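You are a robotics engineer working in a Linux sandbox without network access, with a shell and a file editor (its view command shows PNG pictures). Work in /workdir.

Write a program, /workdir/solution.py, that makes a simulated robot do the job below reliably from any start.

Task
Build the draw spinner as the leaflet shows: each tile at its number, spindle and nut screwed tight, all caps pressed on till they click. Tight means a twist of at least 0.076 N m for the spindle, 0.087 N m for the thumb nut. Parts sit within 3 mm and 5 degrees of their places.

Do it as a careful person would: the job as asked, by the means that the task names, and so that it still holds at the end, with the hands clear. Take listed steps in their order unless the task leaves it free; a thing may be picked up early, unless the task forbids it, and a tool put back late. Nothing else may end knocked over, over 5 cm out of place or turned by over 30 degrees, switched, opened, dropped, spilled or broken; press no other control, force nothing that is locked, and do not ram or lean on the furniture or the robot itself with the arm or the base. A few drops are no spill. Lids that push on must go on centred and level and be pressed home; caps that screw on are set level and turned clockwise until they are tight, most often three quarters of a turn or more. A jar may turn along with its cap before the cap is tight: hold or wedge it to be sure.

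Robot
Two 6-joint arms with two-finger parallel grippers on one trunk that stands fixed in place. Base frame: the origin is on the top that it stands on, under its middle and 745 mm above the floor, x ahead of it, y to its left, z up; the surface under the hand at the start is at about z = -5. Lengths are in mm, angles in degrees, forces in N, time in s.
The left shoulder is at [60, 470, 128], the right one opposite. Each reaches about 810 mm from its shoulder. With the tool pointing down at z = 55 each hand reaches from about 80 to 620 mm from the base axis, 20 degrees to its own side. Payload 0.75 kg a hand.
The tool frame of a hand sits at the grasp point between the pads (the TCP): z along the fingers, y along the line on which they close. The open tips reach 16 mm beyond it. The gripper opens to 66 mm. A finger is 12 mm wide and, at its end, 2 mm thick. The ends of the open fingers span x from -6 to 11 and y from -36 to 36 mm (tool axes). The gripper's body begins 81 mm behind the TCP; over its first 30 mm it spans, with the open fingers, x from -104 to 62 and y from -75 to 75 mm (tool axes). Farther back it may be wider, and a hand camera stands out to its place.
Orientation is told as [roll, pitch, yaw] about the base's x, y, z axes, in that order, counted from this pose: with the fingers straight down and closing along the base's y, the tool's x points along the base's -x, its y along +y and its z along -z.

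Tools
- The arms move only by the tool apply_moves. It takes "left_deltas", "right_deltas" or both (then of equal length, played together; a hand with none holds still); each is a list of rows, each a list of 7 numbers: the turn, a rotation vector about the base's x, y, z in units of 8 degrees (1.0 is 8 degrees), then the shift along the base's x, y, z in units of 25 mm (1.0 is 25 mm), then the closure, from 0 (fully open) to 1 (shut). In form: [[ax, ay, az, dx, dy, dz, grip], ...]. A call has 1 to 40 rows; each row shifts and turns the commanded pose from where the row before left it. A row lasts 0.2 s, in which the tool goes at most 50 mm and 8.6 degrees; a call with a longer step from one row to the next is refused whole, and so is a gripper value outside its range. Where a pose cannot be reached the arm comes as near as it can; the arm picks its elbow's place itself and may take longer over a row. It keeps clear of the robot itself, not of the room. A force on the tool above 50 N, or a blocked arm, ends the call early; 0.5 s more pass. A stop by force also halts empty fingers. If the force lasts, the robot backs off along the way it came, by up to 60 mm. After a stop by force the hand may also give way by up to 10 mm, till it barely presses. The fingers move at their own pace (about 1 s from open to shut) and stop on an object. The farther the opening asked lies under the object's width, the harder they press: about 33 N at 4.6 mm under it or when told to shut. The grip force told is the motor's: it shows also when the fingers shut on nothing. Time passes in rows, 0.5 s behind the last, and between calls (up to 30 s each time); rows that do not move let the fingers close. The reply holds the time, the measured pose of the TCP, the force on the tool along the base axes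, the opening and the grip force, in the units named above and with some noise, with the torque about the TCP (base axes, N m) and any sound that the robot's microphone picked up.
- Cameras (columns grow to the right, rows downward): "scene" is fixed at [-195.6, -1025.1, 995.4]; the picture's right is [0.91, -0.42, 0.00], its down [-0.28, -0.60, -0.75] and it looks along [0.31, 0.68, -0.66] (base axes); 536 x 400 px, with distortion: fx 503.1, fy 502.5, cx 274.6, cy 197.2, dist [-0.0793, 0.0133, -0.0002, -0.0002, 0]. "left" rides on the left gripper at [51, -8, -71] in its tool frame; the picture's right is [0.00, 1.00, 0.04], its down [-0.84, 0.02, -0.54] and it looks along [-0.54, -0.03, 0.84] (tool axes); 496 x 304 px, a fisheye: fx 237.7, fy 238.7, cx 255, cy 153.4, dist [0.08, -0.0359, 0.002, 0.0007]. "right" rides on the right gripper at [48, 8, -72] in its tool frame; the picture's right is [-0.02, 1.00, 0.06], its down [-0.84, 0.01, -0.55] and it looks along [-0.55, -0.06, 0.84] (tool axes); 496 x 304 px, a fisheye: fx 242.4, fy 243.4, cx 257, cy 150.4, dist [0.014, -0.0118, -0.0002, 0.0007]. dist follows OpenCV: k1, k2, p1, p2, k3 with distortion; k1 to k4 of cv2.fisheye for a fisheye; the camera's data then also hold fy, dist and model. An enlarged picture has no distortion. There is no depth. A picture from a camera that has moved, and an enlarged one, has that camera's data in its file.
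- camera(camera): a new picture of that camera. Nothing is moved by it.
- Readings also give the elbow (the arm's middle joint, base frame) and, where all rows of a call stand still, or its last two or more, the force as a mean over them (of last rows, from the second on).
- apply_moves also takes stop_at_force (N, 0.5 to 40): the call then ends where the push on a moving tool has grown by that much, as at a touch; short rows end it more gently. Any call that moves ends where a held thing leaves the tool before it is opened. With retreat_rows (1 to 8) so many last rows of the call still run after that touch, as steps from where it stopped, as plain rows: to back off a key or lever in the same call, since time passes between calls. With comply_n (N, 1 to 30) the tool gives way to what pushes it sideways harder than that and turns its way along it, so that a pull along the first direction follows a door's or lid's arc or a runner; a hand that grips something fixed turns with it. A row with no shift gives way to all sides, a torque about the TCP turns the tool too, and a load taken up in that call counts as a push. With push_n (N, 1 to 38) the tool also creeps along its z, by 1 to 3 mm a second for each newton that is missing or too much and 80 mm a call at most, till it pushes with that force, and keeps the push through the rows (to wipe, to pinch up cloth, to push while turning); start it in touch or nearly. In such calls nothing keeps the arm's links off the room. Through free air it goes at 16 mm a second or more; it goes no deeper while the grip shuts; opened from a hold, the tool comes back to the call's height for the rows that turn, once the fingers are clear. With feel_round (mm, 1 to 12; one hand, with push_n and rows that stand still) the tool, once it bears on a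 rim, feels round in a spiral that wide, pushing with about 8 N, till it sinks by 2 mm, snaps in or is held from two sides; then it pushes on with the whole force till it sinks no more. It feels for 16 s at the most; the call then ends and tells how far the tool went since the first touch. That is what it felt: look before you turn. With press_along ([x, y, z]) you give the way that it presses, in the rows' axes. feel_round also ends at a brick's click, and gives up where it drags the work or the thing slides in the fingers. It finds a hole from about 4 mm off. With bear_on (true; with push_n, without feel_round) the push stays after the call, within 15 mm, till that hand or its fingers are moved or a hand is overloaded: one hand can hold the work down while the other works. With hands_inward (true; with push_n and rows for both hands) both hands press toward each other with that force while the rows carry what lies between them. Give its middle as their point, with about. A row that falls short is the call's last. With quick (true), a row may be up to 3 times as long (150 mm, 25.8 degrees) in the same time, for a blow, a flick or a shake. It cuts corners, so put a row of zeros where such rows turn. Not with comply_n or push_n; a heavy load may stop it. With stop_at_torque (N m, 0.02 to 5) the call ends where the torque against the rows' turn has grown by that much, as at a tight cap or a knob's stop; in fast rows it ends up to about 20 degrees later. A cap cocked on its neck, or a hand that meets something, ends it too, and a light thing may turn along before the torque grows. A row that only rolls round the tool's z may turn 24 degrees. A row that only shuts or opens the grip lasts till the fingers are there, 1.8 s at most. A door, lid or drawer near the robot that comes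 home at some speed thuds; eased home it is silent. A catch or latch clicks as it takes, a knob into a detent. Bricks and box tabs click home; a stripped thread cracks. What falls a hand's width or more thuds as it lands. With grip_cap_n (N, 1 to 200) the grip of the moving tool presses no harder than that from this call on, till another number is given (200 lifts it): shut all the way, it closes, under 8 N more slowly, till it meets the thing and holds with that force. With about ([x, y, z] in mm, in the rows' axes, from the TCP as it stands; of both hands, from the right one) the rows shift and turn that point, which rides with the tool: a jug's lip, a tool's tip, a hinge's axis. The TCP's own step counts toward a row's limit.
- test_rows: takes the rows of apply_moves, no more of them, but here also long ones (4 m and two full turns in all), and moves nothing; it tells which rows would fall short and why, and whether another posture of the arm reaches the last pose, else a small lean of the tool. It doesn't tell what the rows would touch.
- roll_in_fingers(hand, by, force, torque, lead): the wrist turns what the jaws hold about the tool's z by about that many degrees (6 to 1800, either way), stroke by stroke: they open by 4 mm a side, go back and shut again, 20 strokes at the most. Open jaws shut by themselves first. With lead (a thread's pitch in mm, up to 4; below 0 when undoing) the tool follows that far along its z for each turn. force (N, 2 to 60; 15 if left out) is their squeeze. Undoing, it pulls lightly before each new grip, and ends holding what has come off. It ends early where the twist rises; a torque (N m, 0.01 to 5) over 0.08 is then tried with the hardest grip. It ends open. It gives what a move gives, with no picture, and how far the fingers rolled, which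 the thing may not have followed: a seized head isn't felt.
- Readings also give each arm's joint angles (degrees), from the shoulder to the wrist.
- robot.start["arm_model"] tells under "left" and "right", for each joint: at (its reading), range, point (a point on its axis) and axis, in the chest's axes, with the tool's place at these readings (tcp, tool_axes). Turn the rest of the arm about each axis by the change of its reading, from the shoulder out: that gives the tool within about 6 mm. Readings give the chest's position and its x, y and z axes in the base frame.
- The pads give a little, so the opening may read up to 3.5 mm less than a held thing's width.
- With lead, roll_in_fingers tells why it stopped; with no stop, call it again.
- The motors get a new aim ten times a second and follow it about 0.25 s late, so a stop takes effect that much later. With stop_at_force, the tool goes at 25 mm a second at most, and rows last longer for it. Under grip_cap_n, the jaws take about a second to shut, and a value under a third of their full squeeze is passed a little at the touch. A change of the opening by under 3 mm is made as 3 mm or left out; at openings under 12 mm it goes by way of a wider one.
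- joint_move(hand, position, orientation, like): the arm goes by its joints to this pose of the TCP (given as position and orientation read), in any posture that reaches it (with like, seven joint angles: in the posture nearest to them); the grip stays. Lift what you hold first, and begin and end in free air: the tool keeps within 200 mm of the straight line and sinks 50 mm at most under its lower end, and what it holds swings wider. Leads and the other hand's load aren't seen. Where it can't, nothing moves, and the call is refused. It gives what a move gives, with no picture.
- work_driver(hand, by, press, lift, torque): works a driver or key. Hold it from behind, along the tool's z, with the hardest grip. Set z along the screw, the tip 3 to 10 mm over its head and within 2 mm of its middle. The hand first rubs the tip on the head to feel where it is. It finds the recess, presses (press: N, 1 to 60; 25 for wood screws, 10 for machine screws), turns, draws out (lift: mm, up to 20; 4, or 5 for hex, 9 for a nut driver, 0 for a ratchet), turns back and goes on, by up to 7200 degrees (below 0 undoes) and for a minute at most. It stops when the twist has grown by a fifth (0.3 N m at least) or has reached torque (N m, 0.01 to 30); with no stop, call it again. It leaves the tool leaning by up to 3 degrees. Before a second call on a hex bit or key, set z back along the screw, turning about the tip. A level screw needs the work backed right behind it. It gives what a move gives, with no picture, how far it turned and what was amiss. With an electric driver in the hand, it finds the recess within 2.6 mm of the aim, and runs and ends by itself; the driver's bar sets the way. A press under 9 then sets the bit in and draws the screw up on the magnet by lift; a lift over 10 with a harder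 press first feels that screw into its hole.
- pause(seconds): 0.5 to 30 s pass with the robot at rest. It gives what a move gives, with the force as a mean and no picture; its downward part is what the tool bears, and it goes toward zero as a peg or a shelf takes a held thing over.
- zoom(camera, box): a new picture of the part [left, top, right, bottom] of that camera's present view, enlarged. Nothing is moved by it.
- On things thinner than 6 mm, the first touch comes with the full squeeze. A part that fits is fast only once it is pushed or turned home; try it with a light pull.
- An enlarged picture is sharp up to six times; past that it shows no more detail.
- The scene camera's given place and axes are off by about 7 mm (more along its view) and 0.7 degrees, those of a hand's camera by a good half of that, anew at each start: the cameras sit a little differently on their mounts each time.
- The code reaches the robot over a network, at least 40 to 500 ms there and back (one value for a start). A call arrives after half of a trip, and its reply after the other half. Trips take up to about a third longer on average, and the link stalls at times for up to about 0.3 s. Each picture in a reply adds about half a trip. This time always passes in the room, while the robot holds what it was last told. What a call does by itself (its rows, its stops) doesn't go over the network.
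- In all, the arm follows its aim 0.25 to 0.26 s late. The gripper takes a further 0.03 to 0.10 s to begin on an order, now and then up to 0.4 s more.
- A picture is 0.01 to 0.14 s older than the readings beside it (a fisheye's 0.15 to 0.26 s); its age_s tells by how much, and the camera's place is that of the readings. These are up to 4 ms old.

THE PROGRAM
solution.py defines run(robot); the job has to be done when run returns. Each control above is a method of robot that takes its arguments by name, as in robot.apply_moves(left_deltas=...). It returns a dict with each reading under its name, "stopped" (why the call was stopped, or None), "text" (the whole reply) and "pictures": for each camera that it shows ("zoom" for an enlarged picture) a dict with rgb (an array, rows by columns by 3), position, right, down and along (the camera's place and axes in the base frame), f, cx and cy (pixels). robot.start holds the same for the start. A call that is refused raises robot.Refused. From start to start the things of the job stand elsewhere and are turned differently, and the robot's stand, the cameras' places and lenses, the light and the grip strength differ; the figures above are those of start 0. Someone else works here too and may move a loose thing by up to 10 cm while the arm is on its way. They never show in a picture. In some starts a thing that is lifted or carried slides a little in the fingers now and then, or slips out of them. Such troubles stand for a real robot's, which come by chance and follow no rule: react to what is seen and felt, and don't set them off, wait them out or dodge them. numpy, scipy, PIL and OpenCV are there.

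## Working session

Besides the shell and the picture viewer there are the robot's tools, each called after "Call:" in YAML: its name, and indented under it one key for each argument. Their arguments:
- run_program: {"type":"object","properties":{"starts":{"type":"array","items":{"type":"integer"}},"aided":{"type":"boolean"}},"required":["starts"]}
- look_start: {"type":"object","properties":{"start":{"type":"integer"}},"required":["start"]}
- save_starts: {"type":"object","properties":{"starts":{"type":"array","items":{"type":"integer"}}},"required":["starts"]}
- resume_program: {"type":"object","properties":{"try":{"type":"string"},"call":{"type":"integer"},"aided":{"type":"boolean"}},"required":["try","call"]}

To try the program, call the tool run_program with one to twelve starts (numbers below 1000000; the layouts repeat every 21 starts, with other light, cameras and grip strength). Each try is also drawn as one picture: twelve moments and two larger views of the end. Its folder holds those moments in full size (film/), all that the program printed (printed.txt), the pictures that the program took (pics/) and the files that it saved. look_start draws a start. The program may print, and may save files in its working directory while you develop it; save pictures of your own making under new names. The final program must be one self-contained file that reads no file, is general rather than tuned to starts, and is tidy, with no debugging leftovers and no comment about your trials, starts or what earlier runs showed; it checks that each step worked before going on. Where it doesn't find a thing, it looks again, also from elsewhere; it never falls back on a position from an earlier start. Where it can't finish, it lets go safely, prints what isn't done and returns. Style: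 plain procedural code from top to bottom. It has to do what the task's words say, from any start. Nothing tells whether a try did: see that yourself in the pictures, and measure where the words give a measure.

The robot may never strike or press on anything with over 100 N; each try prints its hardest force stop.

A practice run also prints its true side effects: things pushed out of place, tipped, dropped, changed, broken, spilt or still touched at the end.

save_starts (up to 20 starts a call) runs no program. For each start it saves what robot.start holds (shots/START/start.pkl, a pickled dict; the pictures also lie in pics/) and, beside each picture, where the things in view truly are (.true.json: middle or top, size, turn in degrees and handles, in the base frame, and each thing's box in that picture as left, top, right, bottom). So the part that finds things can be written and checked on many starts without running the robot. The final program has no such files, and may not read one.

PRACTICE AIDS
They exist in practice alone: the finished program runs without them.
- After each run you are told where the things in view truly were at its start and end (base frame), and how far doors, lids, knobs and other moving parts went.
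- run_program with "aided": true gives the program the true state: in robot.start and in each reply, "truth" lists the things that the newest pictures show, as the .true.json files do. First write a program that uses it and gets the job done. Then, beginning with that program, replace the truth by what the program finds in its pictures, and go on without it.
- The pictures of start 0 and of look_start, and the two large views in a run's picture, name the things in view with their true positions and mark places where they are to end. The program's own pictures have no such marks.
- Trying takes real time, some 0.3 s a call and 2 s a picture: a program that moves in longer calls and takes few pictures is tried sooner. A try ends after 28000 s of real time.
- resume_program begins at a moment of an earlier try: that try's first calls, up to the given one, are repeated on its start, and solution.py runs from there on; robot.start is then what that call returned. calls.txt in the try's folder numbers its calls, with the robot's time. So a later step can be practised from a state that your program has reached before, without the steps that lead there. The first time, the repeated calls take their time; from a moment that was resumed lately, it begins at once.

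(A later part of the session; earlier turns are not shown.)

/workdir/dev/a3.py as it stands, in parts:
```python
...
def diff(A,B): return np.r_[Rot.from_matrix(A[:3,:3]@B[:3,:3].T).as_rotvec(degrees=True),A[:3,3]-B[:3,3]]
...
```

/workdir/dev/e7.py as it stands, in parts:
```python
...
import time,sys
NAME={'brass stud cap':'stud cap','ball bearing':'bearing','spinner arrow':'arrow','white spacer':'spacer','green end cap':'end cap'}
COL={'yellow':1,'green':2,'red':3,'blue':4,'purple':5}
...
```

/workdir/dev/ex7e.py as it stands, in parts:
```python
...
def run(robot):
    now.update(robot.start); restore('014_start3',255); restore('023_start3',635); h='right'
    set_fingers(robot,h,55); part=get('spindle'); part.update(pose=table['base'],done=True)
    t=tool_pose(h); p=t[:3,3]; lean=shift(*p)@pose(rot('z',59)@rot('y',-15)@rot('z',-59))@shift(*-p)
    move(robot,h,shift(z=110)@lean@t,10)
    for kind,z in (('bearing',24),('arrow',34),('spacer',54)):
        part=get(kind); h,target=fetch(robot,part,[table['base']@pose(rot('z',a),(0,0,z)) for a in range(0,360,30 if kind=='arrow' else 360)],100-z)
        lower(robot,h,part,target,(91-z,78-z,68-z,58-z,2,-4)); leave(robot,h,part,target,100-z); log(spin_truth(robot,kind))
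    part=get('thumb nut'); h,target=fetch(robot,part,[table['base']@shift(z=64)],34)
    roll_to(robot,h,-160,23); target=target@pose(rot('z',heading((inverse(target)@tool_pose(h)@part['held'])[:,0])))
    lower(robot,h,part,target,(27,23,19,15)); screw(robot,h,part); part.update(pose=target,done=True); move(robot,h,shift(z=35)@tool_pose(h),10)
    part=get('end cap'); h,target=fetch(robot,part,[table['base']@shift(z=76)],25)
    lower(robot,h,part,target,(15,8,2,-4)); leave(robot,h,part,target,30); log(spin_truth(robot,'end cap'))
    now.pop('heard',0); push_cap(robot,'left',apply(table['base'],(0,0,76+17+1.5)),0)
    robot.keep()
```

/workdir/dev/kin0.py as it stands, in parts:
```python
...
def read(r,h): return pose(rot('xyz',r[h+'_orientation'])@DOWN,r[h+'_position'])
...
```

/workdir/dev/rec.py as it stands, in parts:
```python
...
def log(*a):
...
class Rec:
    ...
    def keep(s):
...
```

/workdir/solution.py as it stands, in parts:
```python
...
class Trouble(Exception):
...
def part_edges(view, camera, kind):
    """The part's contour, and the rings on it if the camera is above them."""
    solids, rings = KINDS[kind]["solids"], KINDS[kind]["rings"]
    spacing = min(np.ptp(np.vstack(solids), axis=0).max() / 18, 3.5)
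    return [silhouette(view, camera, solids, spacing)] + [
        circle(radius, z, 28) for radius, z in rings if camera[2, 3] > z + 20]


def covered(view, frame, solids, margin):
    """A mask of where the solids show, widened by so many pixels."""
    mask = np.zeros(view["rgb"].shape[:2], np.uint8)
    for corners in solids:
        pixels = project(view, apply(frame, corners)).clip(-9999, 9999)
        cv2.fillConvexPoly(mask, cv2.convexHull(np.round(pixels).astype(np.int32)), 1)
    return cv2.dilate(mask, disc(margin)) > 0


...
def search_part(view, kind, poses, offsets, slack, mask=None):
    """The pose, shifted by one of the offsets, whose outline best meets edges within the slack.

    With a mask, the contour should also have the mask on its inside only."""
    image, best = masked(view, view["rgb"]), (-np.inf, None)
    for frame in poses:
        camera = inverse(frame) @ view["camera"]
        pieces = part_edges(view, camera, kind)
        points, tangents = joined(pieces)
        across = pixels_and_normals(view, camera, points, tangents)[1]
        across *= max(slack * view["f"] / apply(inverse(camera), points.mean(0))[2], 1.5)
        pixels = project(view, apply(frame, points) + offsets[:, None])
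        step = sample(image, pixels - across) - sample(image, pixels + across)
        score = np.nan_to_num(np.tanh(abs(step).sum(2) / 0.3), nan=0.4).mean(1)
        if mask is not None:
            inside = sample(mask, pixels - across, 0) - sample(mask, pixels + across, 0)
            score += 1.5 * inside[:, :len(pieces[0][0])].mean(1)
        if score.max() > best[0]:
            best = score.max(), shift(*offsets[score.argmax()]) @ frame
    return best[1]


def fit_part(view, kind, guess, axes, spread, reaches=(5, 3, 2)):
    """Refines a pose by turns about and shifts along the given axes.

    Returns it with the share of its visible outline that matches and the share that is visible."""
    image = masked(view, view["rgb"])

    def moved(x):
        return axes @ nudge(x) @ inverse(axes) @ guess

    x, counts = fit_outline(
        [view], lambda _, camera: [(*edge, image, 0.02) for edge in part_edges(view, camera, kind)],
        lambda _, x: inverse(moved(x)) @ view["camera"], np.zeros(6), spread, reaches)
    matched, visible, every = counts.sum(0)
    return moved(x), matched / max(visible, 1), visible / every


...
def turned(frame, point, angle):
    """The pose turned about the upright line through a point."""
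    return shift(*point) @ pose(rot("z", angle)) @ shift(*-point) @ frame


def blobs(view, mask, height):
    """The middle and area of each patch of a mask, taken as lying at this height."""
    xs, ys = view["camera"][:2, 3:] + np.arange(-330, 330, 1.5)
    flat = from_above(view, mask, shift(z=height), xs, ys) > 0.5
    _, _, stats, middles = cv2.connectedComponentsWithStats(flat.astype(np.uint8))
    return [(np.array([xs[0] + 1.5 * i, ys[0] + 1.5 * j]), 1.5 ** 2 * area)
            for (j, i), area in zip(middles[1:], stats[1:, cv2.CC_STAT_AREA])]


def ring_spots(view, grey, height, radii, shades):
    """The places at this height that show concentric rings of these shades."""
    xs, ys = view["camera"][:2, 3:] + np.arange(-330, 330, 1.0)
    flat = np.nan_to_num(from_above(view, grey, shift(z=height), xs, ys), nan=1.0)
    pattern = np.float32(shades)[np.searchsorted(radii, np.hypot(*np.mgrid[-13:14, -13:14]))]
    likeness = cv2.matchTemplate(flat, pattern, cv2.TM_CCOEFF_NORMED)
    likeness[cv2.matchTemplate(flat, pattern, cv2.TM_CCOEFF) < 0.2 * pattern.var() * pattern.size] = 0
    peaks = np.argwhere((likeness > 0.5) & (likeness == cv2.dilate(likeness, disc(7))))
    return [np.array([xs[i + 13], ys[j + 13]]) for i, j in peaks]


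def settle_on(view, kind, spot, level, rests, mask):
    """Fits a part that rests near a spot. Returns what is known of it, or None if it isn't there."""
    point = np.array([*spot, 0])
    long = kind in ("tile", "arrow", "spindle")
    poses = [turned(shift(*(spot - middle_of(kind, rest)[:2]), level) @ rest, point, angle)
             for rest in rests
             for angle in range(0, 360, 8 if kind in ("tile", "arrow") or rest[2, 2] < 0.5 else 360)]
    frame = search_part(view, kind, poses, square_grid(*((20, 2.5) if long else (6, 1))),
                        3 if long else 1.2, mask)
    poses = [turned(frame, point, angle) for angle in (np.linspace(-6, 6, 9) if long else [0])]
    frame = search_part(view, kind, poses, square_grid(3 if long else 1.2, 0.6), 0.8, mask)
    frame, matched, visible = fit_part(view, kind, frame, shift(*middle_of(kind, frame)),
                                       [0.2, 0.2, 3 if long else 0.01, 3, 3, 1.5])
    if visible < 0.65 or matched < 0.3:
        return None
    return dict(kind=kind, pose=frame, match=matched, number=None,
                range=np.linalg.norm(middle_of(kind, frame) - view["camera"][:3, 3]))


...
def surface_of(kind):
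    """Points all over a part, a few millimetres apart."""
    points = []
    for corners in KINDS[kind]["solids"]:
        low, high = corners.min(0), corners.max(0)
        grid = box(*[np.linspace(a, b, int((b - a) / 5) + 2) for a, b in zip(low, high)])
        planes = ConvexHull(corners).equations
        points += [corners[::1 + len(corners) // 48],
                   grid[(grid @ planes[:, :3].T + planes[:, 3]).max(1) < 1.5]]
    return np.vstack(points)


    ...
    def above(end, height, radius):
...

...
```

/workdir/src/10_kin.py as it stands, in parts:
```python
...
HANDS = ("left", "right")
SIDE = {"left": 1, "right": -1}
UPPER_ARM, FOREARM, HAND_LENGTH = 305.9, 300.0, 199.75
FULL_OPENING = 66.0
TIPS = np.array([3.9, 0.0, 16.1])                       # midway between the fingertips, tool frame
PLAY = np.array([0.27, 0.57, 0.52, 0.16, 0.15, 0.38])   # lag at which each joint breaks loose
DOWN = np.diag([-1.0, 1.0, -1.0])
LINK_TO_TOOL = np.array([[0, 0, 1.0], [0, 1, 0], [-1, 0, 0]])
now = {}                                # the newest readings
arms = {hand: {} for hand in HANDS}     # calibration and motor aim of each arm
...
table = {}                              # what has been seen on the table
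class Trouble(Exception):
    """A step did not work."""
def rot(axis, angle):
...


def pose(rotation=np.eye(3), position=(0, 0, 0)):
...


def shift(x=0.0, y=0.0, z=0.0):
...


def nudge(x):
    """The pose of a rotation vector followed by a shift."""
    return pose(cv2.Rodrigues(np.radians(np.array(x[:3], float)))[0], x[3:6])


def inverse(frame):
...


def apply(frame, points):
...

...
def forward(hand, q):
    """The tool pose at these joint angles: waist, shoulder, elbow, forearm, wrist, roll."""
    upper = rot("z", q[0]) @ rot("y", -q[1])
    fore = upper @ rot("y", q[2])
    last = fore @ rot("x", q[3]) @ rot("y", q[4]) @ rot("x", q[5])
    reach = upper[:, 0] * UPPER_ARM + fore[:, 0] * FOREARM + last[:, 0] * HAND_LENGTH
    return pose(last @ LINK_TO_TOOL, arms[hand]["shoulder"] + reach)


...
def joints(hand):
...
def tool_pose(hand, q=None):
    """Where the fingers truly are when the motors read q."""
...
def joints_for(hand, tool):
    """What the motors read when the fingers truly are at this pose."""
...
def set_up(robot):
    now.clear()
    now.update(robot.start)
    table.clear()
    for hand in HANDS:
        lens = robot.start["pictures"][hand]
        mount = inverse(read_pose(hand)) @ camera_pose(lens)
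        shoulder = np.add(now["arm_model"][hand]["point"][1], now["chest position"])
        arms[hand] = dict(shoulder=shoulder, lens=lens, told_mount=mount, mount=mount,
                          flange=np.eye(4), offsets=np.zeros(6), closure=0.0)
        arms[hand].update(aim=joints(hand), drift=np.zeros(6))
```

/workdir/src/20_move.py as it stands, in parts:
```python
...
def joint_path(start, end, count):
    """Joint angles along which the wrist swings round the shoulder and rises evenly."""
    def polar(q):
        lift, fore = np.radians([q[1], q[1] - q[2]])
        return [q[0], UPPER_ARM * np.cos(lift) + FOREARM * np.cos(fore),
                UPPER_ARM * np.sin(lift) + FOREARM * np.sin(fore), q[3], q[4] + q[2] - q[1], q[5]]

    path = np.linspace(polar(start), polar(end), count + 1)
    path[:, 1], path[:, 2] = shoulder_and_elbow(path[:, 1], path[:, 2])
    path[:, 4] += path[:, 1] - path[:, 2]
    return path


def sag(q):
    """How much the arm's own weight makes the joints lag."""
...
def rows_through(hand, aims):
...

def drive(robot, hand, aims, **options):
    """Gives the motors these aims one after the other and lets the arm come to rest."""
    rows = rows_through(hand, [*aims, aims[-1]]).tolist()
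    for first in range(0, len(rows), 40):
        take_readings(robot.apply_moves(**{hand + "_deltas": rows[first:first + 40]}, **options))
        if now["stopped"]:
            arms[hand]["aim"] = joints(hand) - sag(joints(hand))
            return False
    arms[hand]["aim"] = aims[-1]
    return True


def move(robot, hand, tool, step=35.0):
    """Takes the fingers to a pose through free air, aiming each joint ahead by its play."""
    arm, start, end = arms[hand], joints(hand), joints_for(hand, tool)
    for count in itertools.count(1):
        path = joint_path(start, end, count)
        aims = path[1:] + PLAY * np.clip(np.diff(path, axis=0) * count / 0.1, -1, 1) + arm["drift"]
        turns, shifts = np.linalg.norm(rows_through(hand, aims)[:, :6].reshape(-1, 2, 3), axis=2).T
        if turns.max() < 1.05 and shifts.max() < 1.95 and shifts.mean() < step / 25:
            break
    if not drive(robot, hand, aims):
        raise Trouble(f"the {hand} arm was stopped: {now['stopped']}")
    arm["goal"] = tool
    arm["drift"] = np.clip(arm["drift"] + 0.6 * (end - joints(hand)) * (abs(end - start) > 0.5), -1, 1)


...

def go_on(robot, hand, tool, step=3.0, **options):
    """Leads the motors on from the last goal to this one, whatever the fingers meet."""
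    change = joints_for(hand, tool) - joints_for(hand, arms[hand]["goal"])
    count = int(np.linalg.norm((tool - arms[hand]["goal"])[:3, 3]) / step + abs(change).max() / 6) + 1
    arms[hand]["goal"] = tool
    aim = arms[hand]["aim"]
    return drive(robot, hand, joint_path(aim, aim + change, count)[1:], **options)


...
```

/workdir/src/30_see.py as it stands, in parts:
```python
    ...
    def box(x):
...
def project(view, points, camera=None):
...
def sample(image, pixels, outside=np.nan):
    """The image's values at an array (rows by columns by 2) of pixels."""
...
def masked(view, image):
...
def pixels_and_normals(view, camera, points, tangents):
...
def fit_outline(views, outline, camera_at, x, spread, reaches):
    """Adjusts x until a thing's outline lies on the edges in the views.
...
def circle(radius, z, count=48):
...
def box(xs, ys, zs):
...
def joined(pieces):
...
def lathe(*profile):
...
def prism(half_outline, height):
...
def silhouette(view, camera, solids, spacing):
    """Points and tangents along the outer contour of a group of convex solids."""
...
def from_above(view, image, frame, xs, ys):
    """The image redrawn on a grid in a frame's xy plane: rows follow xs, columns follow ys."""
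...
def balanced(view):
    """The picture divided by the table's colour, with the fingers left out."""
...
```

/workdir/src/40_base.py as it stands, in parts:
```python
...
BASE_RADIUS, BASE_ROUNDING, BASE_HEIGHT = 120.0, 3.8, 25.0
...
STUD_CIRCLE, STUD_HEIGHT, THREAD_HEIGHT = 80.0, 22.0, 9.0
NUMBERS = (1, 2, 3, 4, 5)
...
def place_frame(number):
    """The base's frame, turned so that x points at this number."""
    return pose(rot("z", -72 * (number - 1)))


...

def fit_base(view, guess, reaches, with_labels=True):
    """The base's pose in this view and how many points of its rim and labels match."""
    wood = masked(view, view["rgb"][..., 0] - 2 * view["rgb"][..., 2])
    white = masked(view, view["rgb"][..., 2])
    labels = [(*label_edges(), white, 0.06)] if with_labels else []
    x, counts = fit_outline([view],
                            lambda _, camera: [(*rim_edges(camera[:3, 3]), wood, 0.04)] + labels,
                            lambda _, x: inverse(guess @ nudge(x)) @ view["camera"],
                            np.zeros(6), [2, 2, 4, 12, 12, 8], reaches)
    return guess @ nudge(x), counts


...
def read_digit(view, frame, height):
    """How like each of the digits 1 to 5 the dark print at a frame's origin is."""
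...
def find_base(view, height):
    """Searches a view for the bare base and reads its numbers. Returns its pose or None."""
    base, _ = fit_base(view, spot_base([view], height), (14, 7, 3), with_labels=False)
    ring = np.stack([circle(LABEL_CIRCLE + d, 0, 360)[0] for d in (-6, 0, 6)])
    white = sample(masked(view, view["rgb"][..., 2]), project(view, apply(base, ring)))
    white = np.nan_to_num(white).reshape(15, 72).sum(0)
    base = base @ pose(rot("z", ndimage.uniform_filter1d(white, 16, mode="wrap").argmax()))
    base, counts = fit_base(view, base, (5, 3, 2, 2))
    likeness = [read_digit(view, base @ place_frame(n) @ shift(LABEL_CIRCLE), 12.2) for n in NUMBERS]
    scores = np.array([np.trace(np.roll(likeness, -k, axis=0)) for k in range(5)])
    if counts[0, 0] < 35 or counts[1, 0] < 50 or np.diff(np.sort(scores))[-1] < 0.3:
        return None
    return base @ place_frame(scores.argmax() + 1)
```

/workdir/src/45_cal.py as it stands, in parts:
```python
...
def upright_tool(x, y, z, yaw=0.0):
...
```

```bash
cd /workdir; cp -r src dev/src_old1
python3 - <<'E'
import re
def sub(f,a,b,n=1):
    s=open(f).read(); assert s.count(a)>=1,(f,a); open(f,'w').write(s.replace(a,b) if n==0 else s.replace(a,b,n))
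f='src/10_kin.py'
sub(f,'DOWN = np.diag','''STIFFNESS = np.array([0.9, 4.3, 3.9, 0.2, 0.65, 0.18])  # N m for each degree of lag
LIMITS = np.array([[-170, 8.5, 5, -170, 6, -172], [170, 175, 164, 170, 125, 172]])
DOWN = np.diag''')
sub(f,'''    table.clear()
''','''    table.clear()
    table["parts"] = []
''')
sub(f,'''def nudge(x):''','''def yawed(angle):
    return pose(rot("z", angle))


def nudge(x):''')
f='src/20_move.py'
sub(f,'''    path[:, 4] += path[:, 1] - path[:, 2]
    return path
''','''    path[:, 4] += path[:, 1] - path[:, 2]
    return path.clip(*LIMITS)
''')
sub(f,'''    rows = rows_through(hand, [*aims, aims[-1]]).tolist()''','''    aims = np.clip(aims, *LIMITS)
    rows = rows_through(hand, [*aims, aims[-1]]).tolist()''')
sub(f,'''    for count in itertools.count(1):
        path = joint_path(start, end, count)
        aims = path[1:] + PLAY * np.clip(np.diff(path, axis=0) * count / 0.1, -1, 1) + arm["drift"]
''','''    strain = arm["aim"] - start - np.clip(arm["aim"] - start, -1, 1)
    for count in range(1, 200):
        path = joint_path(start + strain, end, count)
        aims = path[1:] + PLAY * np.clip(np.diff(path, axis=0) * count / 0.1, -1, 1) + arm["drift"]
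''')
sub(f,'''def drive(robot, hand, aims, **options):
    """Gives the motors these aims one after the other and lets the arm come to rest."""''','''def drive(robot, hand, aims, **stop):
    """Gives the motors these aims one after the other. Returns False if a wanted stop came."""''')
sub(f,'''rows[first:first + 40]}, **options))
        if now["stopped"]:
            arms[hand]["aim"] = joints(hand) - sag(joints(hand))
            return False
''','''rows[first:first + 40]}, **stop))
        if now["stopped"]:
            arms[hand]["aim"] = joints(hand) - sag(joints(hand))
            if stop:
                return False
            raise Trouble(f"the {hand} arm was stopped: {now['stopped']}")
''')
sub(f,'''    if not drive(robot, hand, aims):
        raise Trouble(f"the {hand} arm was stopped: {now['stopped']}")
''','''    drive(robot, hand, aims)
''')
s=open(f).read(); s=s[:s.index('def go_on')]+'''def go_on(robot, hand, tool, step=3.0):
    """Leads the motors on from the last goal to this one, whatever the fingers meet."""
    change = joints_for(hand, tool) - joints_for(hand, arms[hand]["goal"])
    count = int(np.linalg.norm((tool - arms[hand]["goal"])[:3, 3]) / step + abs(change).max() / 6) + 1
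    arms[hand]["goal"] = tool
    aim = arms[hand]["aim"]
    drive(robot, hand, joint_path(aim, aim + change, count)[1:])


def lower(robot, hand, tool):
    """Lets the hand sink to a pose or till it rests on something. Returns the height left."""
    asked = (arms[hand]["goal"] - tool)[2, 3]
    while True:
        height = (tool_pose(hand) - tool)[2, 3]
        if height < 1:
            return height
        if height - asked > 7:
            go_on(robot, hand, shift(z=height - 1) @ tool)
            return height
        asked -= np.clip(asked, 2, 8)
        go_on(robot, hand, shift(z=asked) @ tool)


def roll_to(robot, hand, angle, step, **stop):
    """Turns the last joint alone."""
    aim = arms[hand]["aim"]
    count = int(abs(angle - aim[5]) / step) + 1
    return drive(robot, hand, np.linspace(aim, [*aim[:5], angle], count + 1)[1:], **stop)


def bear_down(robot, hand, q, force):
    """Aims the joints so far past q that the fingertips push straight down with this force."""
    heights = [apply(tool_pose(hand, q + step), TIPS)[2] for step in np.eye(6) * 0.01]
    levers = np.degrees(heights - apply(tool_pose(hand, q), TIPS)[2]) / 0.01 / 1000
    lag = -force * levers / STIFFNESS
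    aim = q + lag + np.clip(lag, -PLAY, PLAY)
    count = int(abs(aim - arms[hand]["aim"]).max()) + 3
    drive(robot, hand, np.linspace(arms[hand]["aim"], aim, count + 1)[1:])


def set_fingers(robot, hand, opening):
    closure = float(np.clip(1 - opening / FULL_OPENING, 0, 1))
    if closure != arms[hand]["closure"]:
        arms[hand]["closure"] = closure
        drive(robot, hand, [arms[hand]["aim"]] * 2)

'''
open(f,'w').write(s)
for f in ('src/40_base.py','src/50_parts.py'):
    s=open(f).read()
    s=s.replace('pose(rot("z", -72 * (number - 1)))','yawed(-72 * (number - 1))').replace('pose(rot("z", ndimage.uniform_filter1d(white, 16, mode="wrap").argmax()))','yawed(ndimage.uniform_filter1d(white, 16, mode="wrap").argmax())').replace('pose(rot("z", angle))','yawed(angle)')
    open(f,'w').write(s)
f='src/40_base.py'
sub(f,'def fit_base(view, guess, reaches, with_labels=True):','def fit_base(view, guess, reaches, spread=(2, 2, 4, 12, 12, 8), with_labels=True):')
sub(f,'np.zeros(6), [2, 2, 4, 12, 12, 8], reaches)','np.zeros(6), spread, reaches)')
E
cat > src/50_parts.py <<'E'

# ---------------------------------------------------------------- the parts

# solids: convex pieces; rings: radius and height of circles that show from above;
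# area: how much of the table it covers.
KINDS = {
    "tile": dict(area=3900, rings=[(4.8, 14)], solids=[prism(
        [(-42.05, 24.15)] + [(94 * np.cos(a) - 80, 94 * np.sin(a))
                             for a in np.linspace(0, 0.598, 9)], 14)]),
    "stud cap": dict(area=200, rings=[], solids=[
        lathe((7.95, 0), (7.95, 10.7), (6.7, 12.2), (4.6, 13.1), (1.4, 13.6))]),
    "spindle": dict(area=1100, rings=[(12.4, 24)], solids=[
        lathe((12.4, 0), (13, 0.6), (13, 23.4), (12.4, 24)), lathe((5.3, 24), (5.3, 65), (4.3, 66)),
        lathe((3.7, 66), (3.7, 87), (2.7, 88))]),
    "bearing": dict(area=700, rings=[(6, 10), (8.5, 10), (12.5, 10)],
                    solids=[lathe((15, 0.6), (15, 9.4))]),
    "arrow": dict(area=2900, rings=[(6, 20)], solids=[
        lathe((15, 0), (15, 19.5)), prism([(-70, 18), (-10, 5.5)], 5.5),
        prism([(10, 5.5), (57, 5.5)], 5.8), prism([(56.4, 13.7), (87.8, 0)], 5.5)]),
    "spacer": dict(area=450, rings=[(6, 10), (11.9, 10)], solids=[lathe((12, 0.5), (12, 9.5))]),
    "thumb nut": dict(area=650, rings=[(4.25, 12)], solids=[lathe((15, 1), (15, 11), (14, 12))]),
    "end cap": dict(area=310, rings=[(10, 12)], solids=[lathe((10, 0), (10, 12), (5, 17))]),
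}
ROUND = ("stud cap", "spindle", "bearing", "spacer", "thumb nut", "end cap")
# A part on its side is a kind of its own, with an upright frame on the table.
LYING = {"spindle": shift(z=16.2) @ pose(rot("y", 98.2))}
KINDS.update({"lying " + kind: dict(area=KINDS[kind]["area"], rings=[],
                                    solids=[apply(rest, solid) for solid in KINDS[kind]["solids"]])
              for kind, rest in LYING.items()})
HUES = [(-25, 22, ["tile"]), (22, 62, ["tile", "stud cap", "thumb nut"]), (56, 105, ["end cap"]),
        (105, 185, ["tile"]), (185, 246, ["tile"]), (246, 325, ["tile"])]


def standing(kind):
    return kind.replace("lying ", "")


@functools.lru_cache(None)
def surface_of(kind):
    """Points all over a part, a few millimetres apart."""
    points = []
    for corners in KINDS[kind]["solids"]:
        low, high = corners.min(0), corners.max(0)
        grid = box(*[np.linspace(a, b, int((b - a) / 5) + 2) for a, b in zip(low, high)])
        planes = ConvexHull(corners).equations
        points += [corners[::1 + len(corners) // 48],
                   grid[(grid @ planes[:, :3].T + planes[:, 3]).max(1) < 1.5]]
    return np.vstack(points)


def size_of(kind):
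    return np.ptp(np.vstack(KINDS[kind]["solids"]), axis=0)


def middle_of(kind, frame):
    return apply(frame, np.vstack(KINDS[kind]["solids"]).min(0) + size_of(kind) / 2)


def turned(frame, point, angle):
    """The pose turned about the upright line through a point."""
    return shift(*point) @ yawed(angle) @ shift(*-point) @ frame


def part_edges(view, camera, kind):
    """The part's contour, and the rings on it if the camera is above them."""
    contour = silhouette(view, camera, KINDS[kind]["solids"], min(size_of(kind).max() / 18, 3.5))
    return [contour] + [circle(radius, z, 28) for radius, z in KINDS[kind]["rings"]
                        if camera[2, 3] > z + 20]


def disc(radius):
    return cv2.getStructuringElement(cv2.MORPH_ELLIPSE, (2 * radius + 1,) * 2)


def covered(view, frame, solids, margin):
    """A mask of where the solids show, widened by so many pixels."""
    mask = np.zeros(view["rgb"].shape[:2], np.uint8)
    for corners in solids:
        pixels = project(view, apply(frame, corners)).clip(-9999, 9999)
        cv2.fillConvexPoly(mask, cv2.convexHull(np.round(pixels).astype(np.int32)), 1)
    return cv2.dilate(mask, disc(margin)) > 0


def square_grid(half, step):
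    steps = np.arange(-half, half + step / 2, step)
    return box(steps, steps, [0])


def search_part(view, kind, poses, offsets, slack, mask=None):
    """The pose, shifted by one of the offsets, whose outline best meets edges within the slack.

    With a mask, the contour should also have the mask on its inside only."""
    image, best = masked(view, view["rgb"]), (-np.inf, None)
    for frame in poses:
        camera = inverse(frame) @ view["camera"]
        pieces = part_edges(view, camera, kind)
        points, tangents = joined(pieces)
        across = pixels_and_normals(view, camera, points, tangents)[1]
        across *= max(slack * view["f"] / apply(inverse(camera), points.mean(0))[2], 1.5)
        pixels = project(view, apply(frame, points) + offsets[:, None])
        step = sample(image, pixels - across) - sample(image, pixels + across)
        score = np.nan_to_num(np.tanh(abs(step).sum(2) / 0.3), nan=0.4).mean(1)
        if mask is not None:
            inside = sample(mask, pixels - across, 0) - sample(mask, pixels + across, 0)
            score += 1.5 * inside[:, :len(pieces[0][0])].mean(1)
        if score.max() > best[0]:
            best = score.max(), shift(*offsets[score.argmax()]) @ frame
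    return best[1]


def fit_part(view, kind, guess, axes, spread, reaches=(5, 3, 2)):
    """Refines a pose by turns about and shifts along the given axes.

    Returns it with the share of its visible outline that matches and the share that is visible."""
    image = masked(view, view["rgb"])

    def moved(x):
        return axes @ nudge(x) @ inverse(axes) @ guess

    x, counts = fit_outline(
        [view], lambda _, camera: [(*edge, image, 0.02) for edge in part_edges(view, camera, kind)],
        lambda _, x: inverse(moved(x)) @ view["camera"], np.zeros(6), spread, reaches)
    matched, visible, every = counts.sum(0)
    return moved(x), matched / max(visible, 1), visible / every


def follow(view, kind, frame, slack, angles=(0,), mask=None):
    """Fits a resting part near a pose: shifted by up to the slack and turned by one of the angles."""
    middle, turns = middle_of(kind, frame), kind not in ROUND
    poses = [turned(frame, middle, angle) for angle in (angles if turns else [0])]
    frame = search_part(view, kind, poses, square_grid(slack, 0.7), 0.8, mask)
    return fit_part(view, kind, frame, shift(*middle), [0.2, 0.2, 3 if turns else 0.01, 3, 3, 1.2])


def blobs(view, mask, height):
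    """The middle and area of each patch of a mask, taken as lying at this height."""
    xs, ys = view["camera"][:2, 3:] + np.arange(-330, 330, 1.5)
    flat = from_above(view, mask, shift(z=height), xs, ys) > 0.5
    _, _, stats, middles = cv2.connectedComponentsWithStats(flat.astype(np.uint8))
    return [(np.array([xs[0] + 1.5 * i, ys[0] + 1.5 * j]), 1.5 ** 2 * area)
            for (j, i), area in zip(middles[1:], stats[1:, cv2.CC_STAT_AREA])]


def ring_spots(view, grey, height, radii, shades):
    """The places at this height that show concentric rings of these shades."""
    xs, ys = view["camera"][:2, 3:] + np.arange(-330, 330, 1.0)
    flat = np.nan_to_num(from_above(view, grey, shift(z=height), xs, ys), nan=1.0)
    pattern = np.float32(shades)[np.searchsorted(radii, np.hypot(*np.mgrid[-13:14, -13:14]))]
    likeness = cv2.matchTemplate(flat, pattern, cv2.TM_CCOEFF_NORMED)
    likeness[cv2.matchTemplate(flat, pattern, cv2.TM_CCOEFF) < 0.2 * pattern.var() * pattern.size] = 0
    peaks = np.argwhere((likeness > 0.5) & (likeness == cv2.dilate(likeness, disc(7))))
    return [np.array([xs[i + 13], ys[j + 13]]) for i, j in peaks]


def resting_at(kind, spot, angle):
    """The pose of a part whose middle is over a spot."""
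    return shift(*spot) @ yawed(angle) @ shift(*-middle_of(kind, np.eye(4))[:2])


def examine(view, kind, spot, mask):
    """Fits a part that rests near a spot. Returns what is known of it, or None if it isn't there."""
    large = size_of(kind).max() > 50
    poses = [resting_at(kind, spot, angle) for angle in range(0, 360, 360 if kind in ROUND else 8)]
    frame = search_part(view, kind, poses, square_grid(20, 2.5) if large else square_grid(6, 1),
                        3 if large else 1.2, mask)
    frame, matched, visible = follow(view, kind, frame, 3.5 if large else 1.4,
                                     np.linspace(-6, 6, 9), mask)
    if visible < 0.65 or matched < 0.3:
        return None
    part = dict(kind=kind, pose=frame, match=matched,
                range=np.linalg.norm(middle_of(kind, frame) - view["camera"][:3, 3]))
    if kind != "tile":
        return part
    likeness = abs(read_digit(view, frame @ shift(-24.9, 0, 14), 25.6))
    return dict(part, number=int(likeness.argmax()) + 1) if likeness.max() > 0.3 else None


def find_parts(view, kinds):
    """The loose parts of these kinds that a view seems to show on the table."""
    level, found = table["z"], []
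    rgb = np.nan_to_num(balanced(view), nan=1.0)
    hue, colourful, bright = np.moveaxis(
        cv2.cvtColor(cv2.GaussianBlur(rgb, (0, 0), 1.0), cv2.COLOR_RGB2HSV), 2, 0)
    base = [lathe((BASE_RADIUS, -2), (BASE_RADIUS, -BASE_HEIGHT))]
    free = ~(view["fingers"] | covered(view, table["base"], base, 1)
             | covered(view, table["leaflet"], [LEAFLET * [0.7, 1, 1]], 1))

    def consider(kind, spot, mask=None):
        reach = min(np.hypot(*(spot - arm["shoulder"][:2])) for arm in arms.values())
        if kind in kinds and spot[0] > -130 and 100 < reach < 700:
            found.extend(filter(None, [examine(view, kind, (*spot, level), mask)]))

    def consider_blobs(mask, likely):
        mask = (mask & free).astype(np.float32)
        for (spot, area), kind in itertools.product(blobs(view, mask, level + 9), KINDS):
            if standing(kind) in likely and 0.5 < area / KINDS[kind]["area"] < 3.2:
                consider(kind, spot, mask)

    for low, high, likely in HUES:
        consider_blobs(((hue - low) % 360 < high - low) & (colourful > 0.3) & (bright > 0.2), likely)
    consider_blobs(cv2.morphologyEx(((bright < 0.58) & (colourful < 0.3)).astype(np.uint8),
                                    cv2.MORPH_OPEN, disc(2)) > 0, ["arrow"])
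    for kind, radii, shades in (("bearing", (6, 8.5, 12.5, 15), (0.4, 1, 0.3, 1, 0.8)),
                                ("spacer", (6, 12), (0.4, 1.1, 0.75))):
        for spot in ring_spots(view, np.where(free, rgb[..., 2], 1), level + 10, radii, shades):
            consider(kind, spot)
    for part in found + table["parts"]:
        if part["match"] > 0.6:
            free &= ~covered(view, part["pose"], KINDS[part["kind"]]["solids"], 4)
    shade = np.sqrt(view["rgb"].mean(2))
    grain = abs(cv2.GaussianBlur(shade, (0, 0), 1.0) - cv2.GaussianBlur(shade, (0, 0), 2.0))
    steel = ((grain > 7 * max(np.median(grain), 0.0005)) & free).astype(np.uint8)
    steel = cv2.erode(cv2.dilate(steel, disc(5)), disc(7))
    steel = cv2.morphologyEx(steel * (colourful < 0.3), cv2.MORPH_OPEN, disc(3))
    consider_blobs(steel > 0, ["spindle"])
    return found


def shows(view, point):
    """Whether a point is near the camera and in the picture, beside the fingers."""
    seen = apply(inverse(view["camera"]), point)
    column, row = project(view, point)
    rows, columns = view["fingers"].shape
    return (seen[2] > 0 and np.linalg.norm(seen) < 520 and 12 < column < columns - 12
            and 12 < row < rows - 12 and not view["fingers"][int(row), int(column)])


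def gap_between(points, others):
    """The least distance between two sets of points, seen from above."""
    return cKDTree(points[:, :2]).query(others[:, :2])[0].min()


def points_on(part):
    return apply(part["pose"], surface_of(part["kind"]))


def missing_kinds():
    known = [standing(part["kind"]) for part in table["parts"]]
    return [kind for kind in KINDS
            if known.count(standing(kind)) < (5 if standing(kind) in ("tile", "stud cap") else 1)]


def is_new(part):
    return part["kind"] in missing_kinds() and all(
        part.get("number", 0) != other.get("number")
        and gap_between(points_on(part), points_on(other)) > 2 for other in table["parts"])


def note_parts(views, least):
    """Adds the missing parts that match at least so well. Each is checked in all views of its place."""
    found = []
    seen = [part for view in views for part in find_parts(view, missing_kinds()) if is_new(part)]
    for part in sorted(seen, key=lambda part: part["range"] / 1000 - part["match"]):
        kind, frame = part["kind"], part["pose"]
        if not any(kind == other["kind"] and abs(frame - other["pose"])[:3, 3].max() < 7
                   for other in found):
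            fits = [follow(view, kind, frame, 5) for view in views if shows(view, middle_of(kind, frame))]
            matches = sorted(matched for _, matched, visible in fits if visible > 0.6)
            found.append(dict(part, match=np.mean([part["match"], *matches[-3:]])))
    for part in sorted(found, key=lambda part: -part["match"]):
        if part["match"] > least and is_new(part):
            table["parts"].append(part)
            log(' found', part['kind'], part.get('number'), middle_of(part['kind'], part['pose']), part['match'])  #dev

E
cat > src/60_plan.py <<'E'

# ---------------------------------------------------------------- room and reach

# Where the fingertips take a part, how wide it is there, and how the hand may be turned to it.
ANY_TURN = range(0, 360, 15)
GRIPS = {"tile": ((-14, 0, 3), 56, (90, 270)), "stud cap": ((0, 0, 3), 16, ANY_TURN),
         "spindle": ((0, 0, 8), 26, ANY_TURN), "lying spindle": ((38, 0, 3), 11, (0, 180)),
         "bearing": ((0, 0, 2.5), 30, ANY_TURN), "arrow": ((0, 0, 5), 30, (0, 180)),
         "spacer": ((0, 0, 2.5), 24, ANY_TURN), "thumb nut": ((0, 0, 2.5), 30, ANY_TURN),
         "end cap": ((0, 0, 3), 20, ANY_TURN)}
SCREWED = ("spindle", "thumb nut")
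LEANS = (0, 10, -10, 20, -20, 30, -30)
STEEP_LEANS = (40, -40, 36, -36, 44, -44)   # with which a lying part can be stood up
UNFIT = 1e4                                 # the cost of a pose that cannot be taken


@functools.lru_cache(None)
def hand_solids(hand, opening):
    """The hand's convex pieces as hulls, each with the gap that it should keep."""
    finger = [np.vstack([box((-6, 10), (0, 2), [16]), box((-18, 18), (0, 22), [-29])]),
              np.vstack([box((-18, 18), (0, 22), [-29]), box((-34, 28), (0, 50), [-50, -81])])]
    fingers = [(piece + [0, opening / 2, 0]) * [1, side, 1] for side in (1, -1) for piece in finger]
    body = [box((-104, 62), (-75, 75), (-160, -81)), box((-45, 45), (-45, 45), (-235, -160)),
            box(*[(-17, 17)] * 3) + arms[hand]["told_mount"][:3, 3]]
    return [(ConvexHull(corners), 8) for corners in fingers] + [
        (ConvexHull(corners), 30) for corners in body]


def column(x, y, radius, heights):
    return np.vstack([circle(radius, z, 12 + int(radius / 2))[0] for z in heights]) + [x, y, 0]


def obstacles(without=None):
    """Points on everything that stands on the table, leaving out one part."""
    fittings = [column(0, 0, r, [0]) for r in (BASE_RADIUS, 110, 100)]
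    fittings += [apply(place_frame(n), column(STUD_CIRCLE, 0, 4, [STUD_HEIGHT])) for n in NUMBERS]
    points = [apply(table["base"], np.vstack(fittings)), column(0, 0, 50, (10, 30, 50))]
    points += [column(-0.25 * max(z - 100, 0), 0, 36, [z]) for z in range(70, 460, 25)]
    points += [column(*arm["shoulder"][:2], 66, range(10, 180, 25)) for arm in arms.values()]
    sheet = box(np.arange(0, 301, 15), np.arange(-210, 211, 15), [0])
    back = shift(300) @ pose(rot("y", 2 * LEAFLET_SLOPE))
    points += [apply(table["leaflet"], sheet), apply(table["leaflet"] @ back, sheet)]
    return np.vstack(points + [points_on(part) for part in table["parts"] if part is not without])


def joint_cost(hand, tool):
    """How near the arm comes to its limits at this pose."""
    q = joints_for(hand, tool)
    spare = np.minimum(q - LIMITS[0], LIMITS[1] - q) - 4
    if spare.min() < 0:
        return UNFIT
    return (np.maximum([0, 5, 40, 10, 12, 12] - spare, 0) ** 2).sum() / 8 + (q[5] / 100) ** 2


def crowding(hand, tool, opening, points, load=()):
    """How near the hand, and a load given as hulls, come to the points and to the table."""
    near = apply(inverse(tool), points[((points - tool[:3, 3]) ** 2).sum(1) < 250 ** 2])
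    cost = 0.0
    for hull, wanted in [*hand_solids(hand, round(opening)), *((hull, 14) for hull in load)]:
        some = near[((near > hull.min_bound - wanted) & (near < hull.max_bound + wanted)).all(1)]
        gap = (some @ hull.equations[:, :3].T + hull.equations[:, 3]).max(1).min(initial=wanted)
        if wanted > 20:
            gap = min(gap, 1.5 * (apply(tool, hull.points)[:, 2].min() - table["z"]))
        if gap < 0.15 * wanted:
            return UNFIT
        cost += 150 * (1 - gap / wanted) ** 2
    return cost


def pose_cost(hand, tool, opening, points, rise):
    """The cost of coming down to a pose from so much higher up."""
    cost = joint_cost(hand, shift(z=rise) @ tool) + joint_cost(hand, tool)
    return cost if cost >= UNFIT else cost + crowding(hand, tool, opening, points)


def grasp_pose(kind, frame, turn, lean):
    """The tool pose that holds a part at this pose, leaning about the line between the pads."""
    pads = TIPS * ([0, 1, 1] if kind in SCREWED and lean == 0 else 1)
    return (frame @ shift(*GRIPS[kind][0]) @ shift(z=0.06 * abs(lean))
            @ pose(rot("z", turn) @ DOWN @ rot("y", lean)) @ shift(*-pads))


def opening_for(kind):
    return float(np.clip(GRIPS[kind][1] + 13, 29, FULL_OPENING))


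def rise_over(kind):
    """How far over its grasp the hand looks at a part."""
    return max(size_of(kind)[2] + 5, 40)


def best_grasp(hand, kind, frames, turns, lean, points, rise):
    """The cheapest way to hold a part at one of these poses: cost, tool pose, the part's pose."""
    options = [(grasp_pose(kind, frame, turn, lean), frame) for frame in frames for turn in turns]
    costs = [pose_cost(hand, tool, opening_for(kind), points, rise) for tool, _ in options]
    return (min(costs), *options[int(np.argmin(costs))])


def plan_carry(kind, source, targets, rise, points, leans):
    """The best hand and grasp to take a part from its pose to one of the targets."""
    best = dict(cost=UNFIT)
    choices = [ANY_TURN] if kind in ROUND else [[turn] for turn in GRIPS[kind][2]]
    for lean, hand, turns in itertools.product(leans, HANDS, choices):
        cost = (abs(lean) - leans[0]) ** 2 / 10
        if cost < best["cost"]:
            take = best_grasp(hand, kind, [source], turns, lean, points, rise_over(kind))
            if cost + take[0] < best["cost"]:
                put = best_grasp(hand, kind, targets, turns, lean, points, rise)
                if cost + take[0] + put[0] < best["cost"]:
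                    best = dict(cost=cost + take[0] + put[0], hand=hand, take=take[1],
                                target=put[1] @ inverse(take[1]) @ source)
                    best['lean'] = lean  #dev
    return best


def free_places(kind, points, near):
    """Poses in which a part can rest clear of all else: between the arms, and near a point."""
    size = size_of(kind)[:2]
    spots = box(np.arange(60, 520, 15), np.arange(-540, 541, 15), [table["z"]])
    gaps = cKDTree(points[:, :2]).query(spots[:, :2])[0]
    gaps[np.hypot(*(spots - table["base"][:3, 3])[:, :2].T) < BASE_RADIUS] = 0
    offsets = [(spots - arm["shoulder"])[:, :2] for arm in arms.values()]
    gaps = np.min([gaps, *[(abs(offset) - [110, 125]).max(1) for offset in offsets]], axis=0)
    reaches = np.linalg.norm(offsets, axis=2)
    chosen = []
    for cost in (reaches.max(0) - 1.5 * np.minimum(gaps, size.max() / 2 + 25),
                 np.linalg.norm(spots - near, axis=1) / 4 + abs(reaches.min(0) - 380) / 2
                 - 2 * np.minimum(gaps, 90)):
        cost[gaps < size.min() / 2 + 12] = np.inf
        for _ in range(6):
            if np.isfinite(cost.min()):
                chosen.append(spots[cost.argmin()])
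                cost[np.linalg.norm(spots - chosen[-1], axis=1) < 25] = np.inf
    places = [resting_at(kind, spot, angle) for spot in chosen
              for angle in range(0, 360, 360 if kind in ROUND else 30)]
    tree = cKDTree(points[:, :2])
    rooms = [tree.query(apply(place, surface_of(kind))[:, :2])[0].min() for place in places]
    return [(place, max(30 - room, 0)) for place, room in zip(places, rooms) if room > 10]


def stood_up(kind, place):
    """The poses of a lying part's frame in which the part stands at this place."""
    return [place @ yawed(angle) @ inverse(LYING[standing(kind)]) for angle in ANY_TURN]


def plan_relay(part, points, onward, stand_up=False):
    """The best carry to a free place. onward(place) is the cost of going on from there."""
    kind, best = part["kind"], dict(cost=UNFIT)
    rests_as = standing(kind) if stand_up else kind
    for place, cost in free_places(rests_as, points, part["pose"][:3, 3]):
        cost += onward(place)
        if cost < best["cost"] - 10:
            plan = plan_carry(kind, part["pose"], stood_up(kind, place) if stand_up else [place],
                              rise_over(rests_as), points, STEEP_LEANS if stand_up else LEANS)
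            if plan["cost"] + cost < best["cost"]:
                best = dict(plan, cost=plan["cost"] + cost, rests_as=rests_as)
    return best


def plan_next(part, targets, rise):
    """The next carry on a part's way to one of the targets: there, or first to a better place."""
    kind, points = part["kind"], obstacles(without=part)

    def direct(place):
        leans = [0] if standing(kind) in SCREWED else LEANS
        return plan_carry(standing(kind), place, targets, rise, points, leans)

    if kind == standing(kind):
        first = direct(part["pose"])

        def onward(place):
            return direct(place)["cost"]
    else:
        first = plan_relay(part, points, lambda place: min(direct(place)["cost"] / 5, 80), True)

        def onward(place):
            return plan_carry(kind, place, stood_up(kind, place), 90, points, STEEP_LEANS)["cost"] + 80
    detour = 100 * (1 + part.get("relays", 0))
    second = plan_relay(part, points, onward) if first["cost"] > detour + 60 else first
    plan = second if second["cost"] + detour < first["cost"] else first
    log('PLAN', kind, part.get('number'), plan.get('hand'), first['cost'], second['cost'], 'lean', plan.get('lean'), plan.get('rests_as'), part['pose'][:3, 3], plan.get('target', np.eye(4))[:3, 3])  #dev
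    if plan["cost"] >= UNFIT:
        raise Trouble(f"no hand can bring the {kind} to its place")
    return plan


def raised(hand, tool, height, radius=598):
    """A pose lifted till the fingertips are so high, and drawn in till the wrist is so near."""
    tool = shift(z=max(table["z"] + height - apply(tool, TIPS)[2], 0)) @ tool
    wrist = apply(tool, (0, 0, -HAND_LENGTH)) - arms[hand]["shoulder"]
    excess = 1 - np.sqrt(radius ** 2 - wrist[2] ** 2) / np.hypot(*wrist[:2])
    return shift(*-max(excess, 0) * wrist[:2]) @ tool


def travel(robot, hand, tool, part=None):
    """Goes to a pose by the lowest free way: up, across and down. A part may be in the hand."""
    start, points = tool_pose(hand), obstacles(without=part)
    solids = [apply(part["held"], solid) for solid in KINDS[part["kind"]]["solids"]] if part else []
    load, best = [ConvexHull(solid) for solid in solids], (np.inf, None)

    def lowest(frame):
        return apply(frame, np.vstack([TIPS, *solids]))[:, 2].min()

    for height, radius in itertools.product((45, 70, 90, 125, 160, 220), (598, 520, 440)):
        cost = (height + 598 - radius) / 5
        stops = [start, raised(hand, start, height), raised(hand, start, height, radius),
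                 raised(hand, tool, height, radius), raised(hand, tool, height), tool]
        for a, b in zip(stops[1:4], stops[2:5]):
            first, last = joints_for(hand, a), joints_for(hand, b)
            count = int(np.linalg.norm((a - b)[:3, 3]) / 12 + abs(first - last)[3:].max() / 8)
            floor = min(lowest(a), lowest(b), table["z"] + 30) - 5
            for q in joint_path(first, last, count)[1:]:
                if cost < best[0]:
                    between = tool_pose(hand, q)
                    cost += crowding(hand, between, now[hand + "_width"], points, load)
                    cost += UNFIT * (lowest(between) < floor)
        if cost < best[0]:
            best = cost, stops
    if best[0] > 1000: log('  TRAVEL COST', best[0], start[:3, 3], tool[:3, 3])  #dev
    stops = best[1][1:]
    for stop, following in zip(stops, stops[1:]):
        if abs(stop - following).max() > 0.1 and abs(stop - tool_pose(hand))[:3, 3].max() > 8:
            move(robot, hand, stop)
    move(robot, hand, tool)


def park(robot, hand):
    """Takes a hand to its own side, high over the table."""
    home = upright_tool(330, 450 * SIDE[hand], 200)
    if abs(tool_pose(hand) - home)[:3, 3].max() > 60:
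        travel(robot, hand, home)


def make_room(robot, hand):
    park(robot, "left" if hand == "right" else "right")

E
```

```text
(no output)
```

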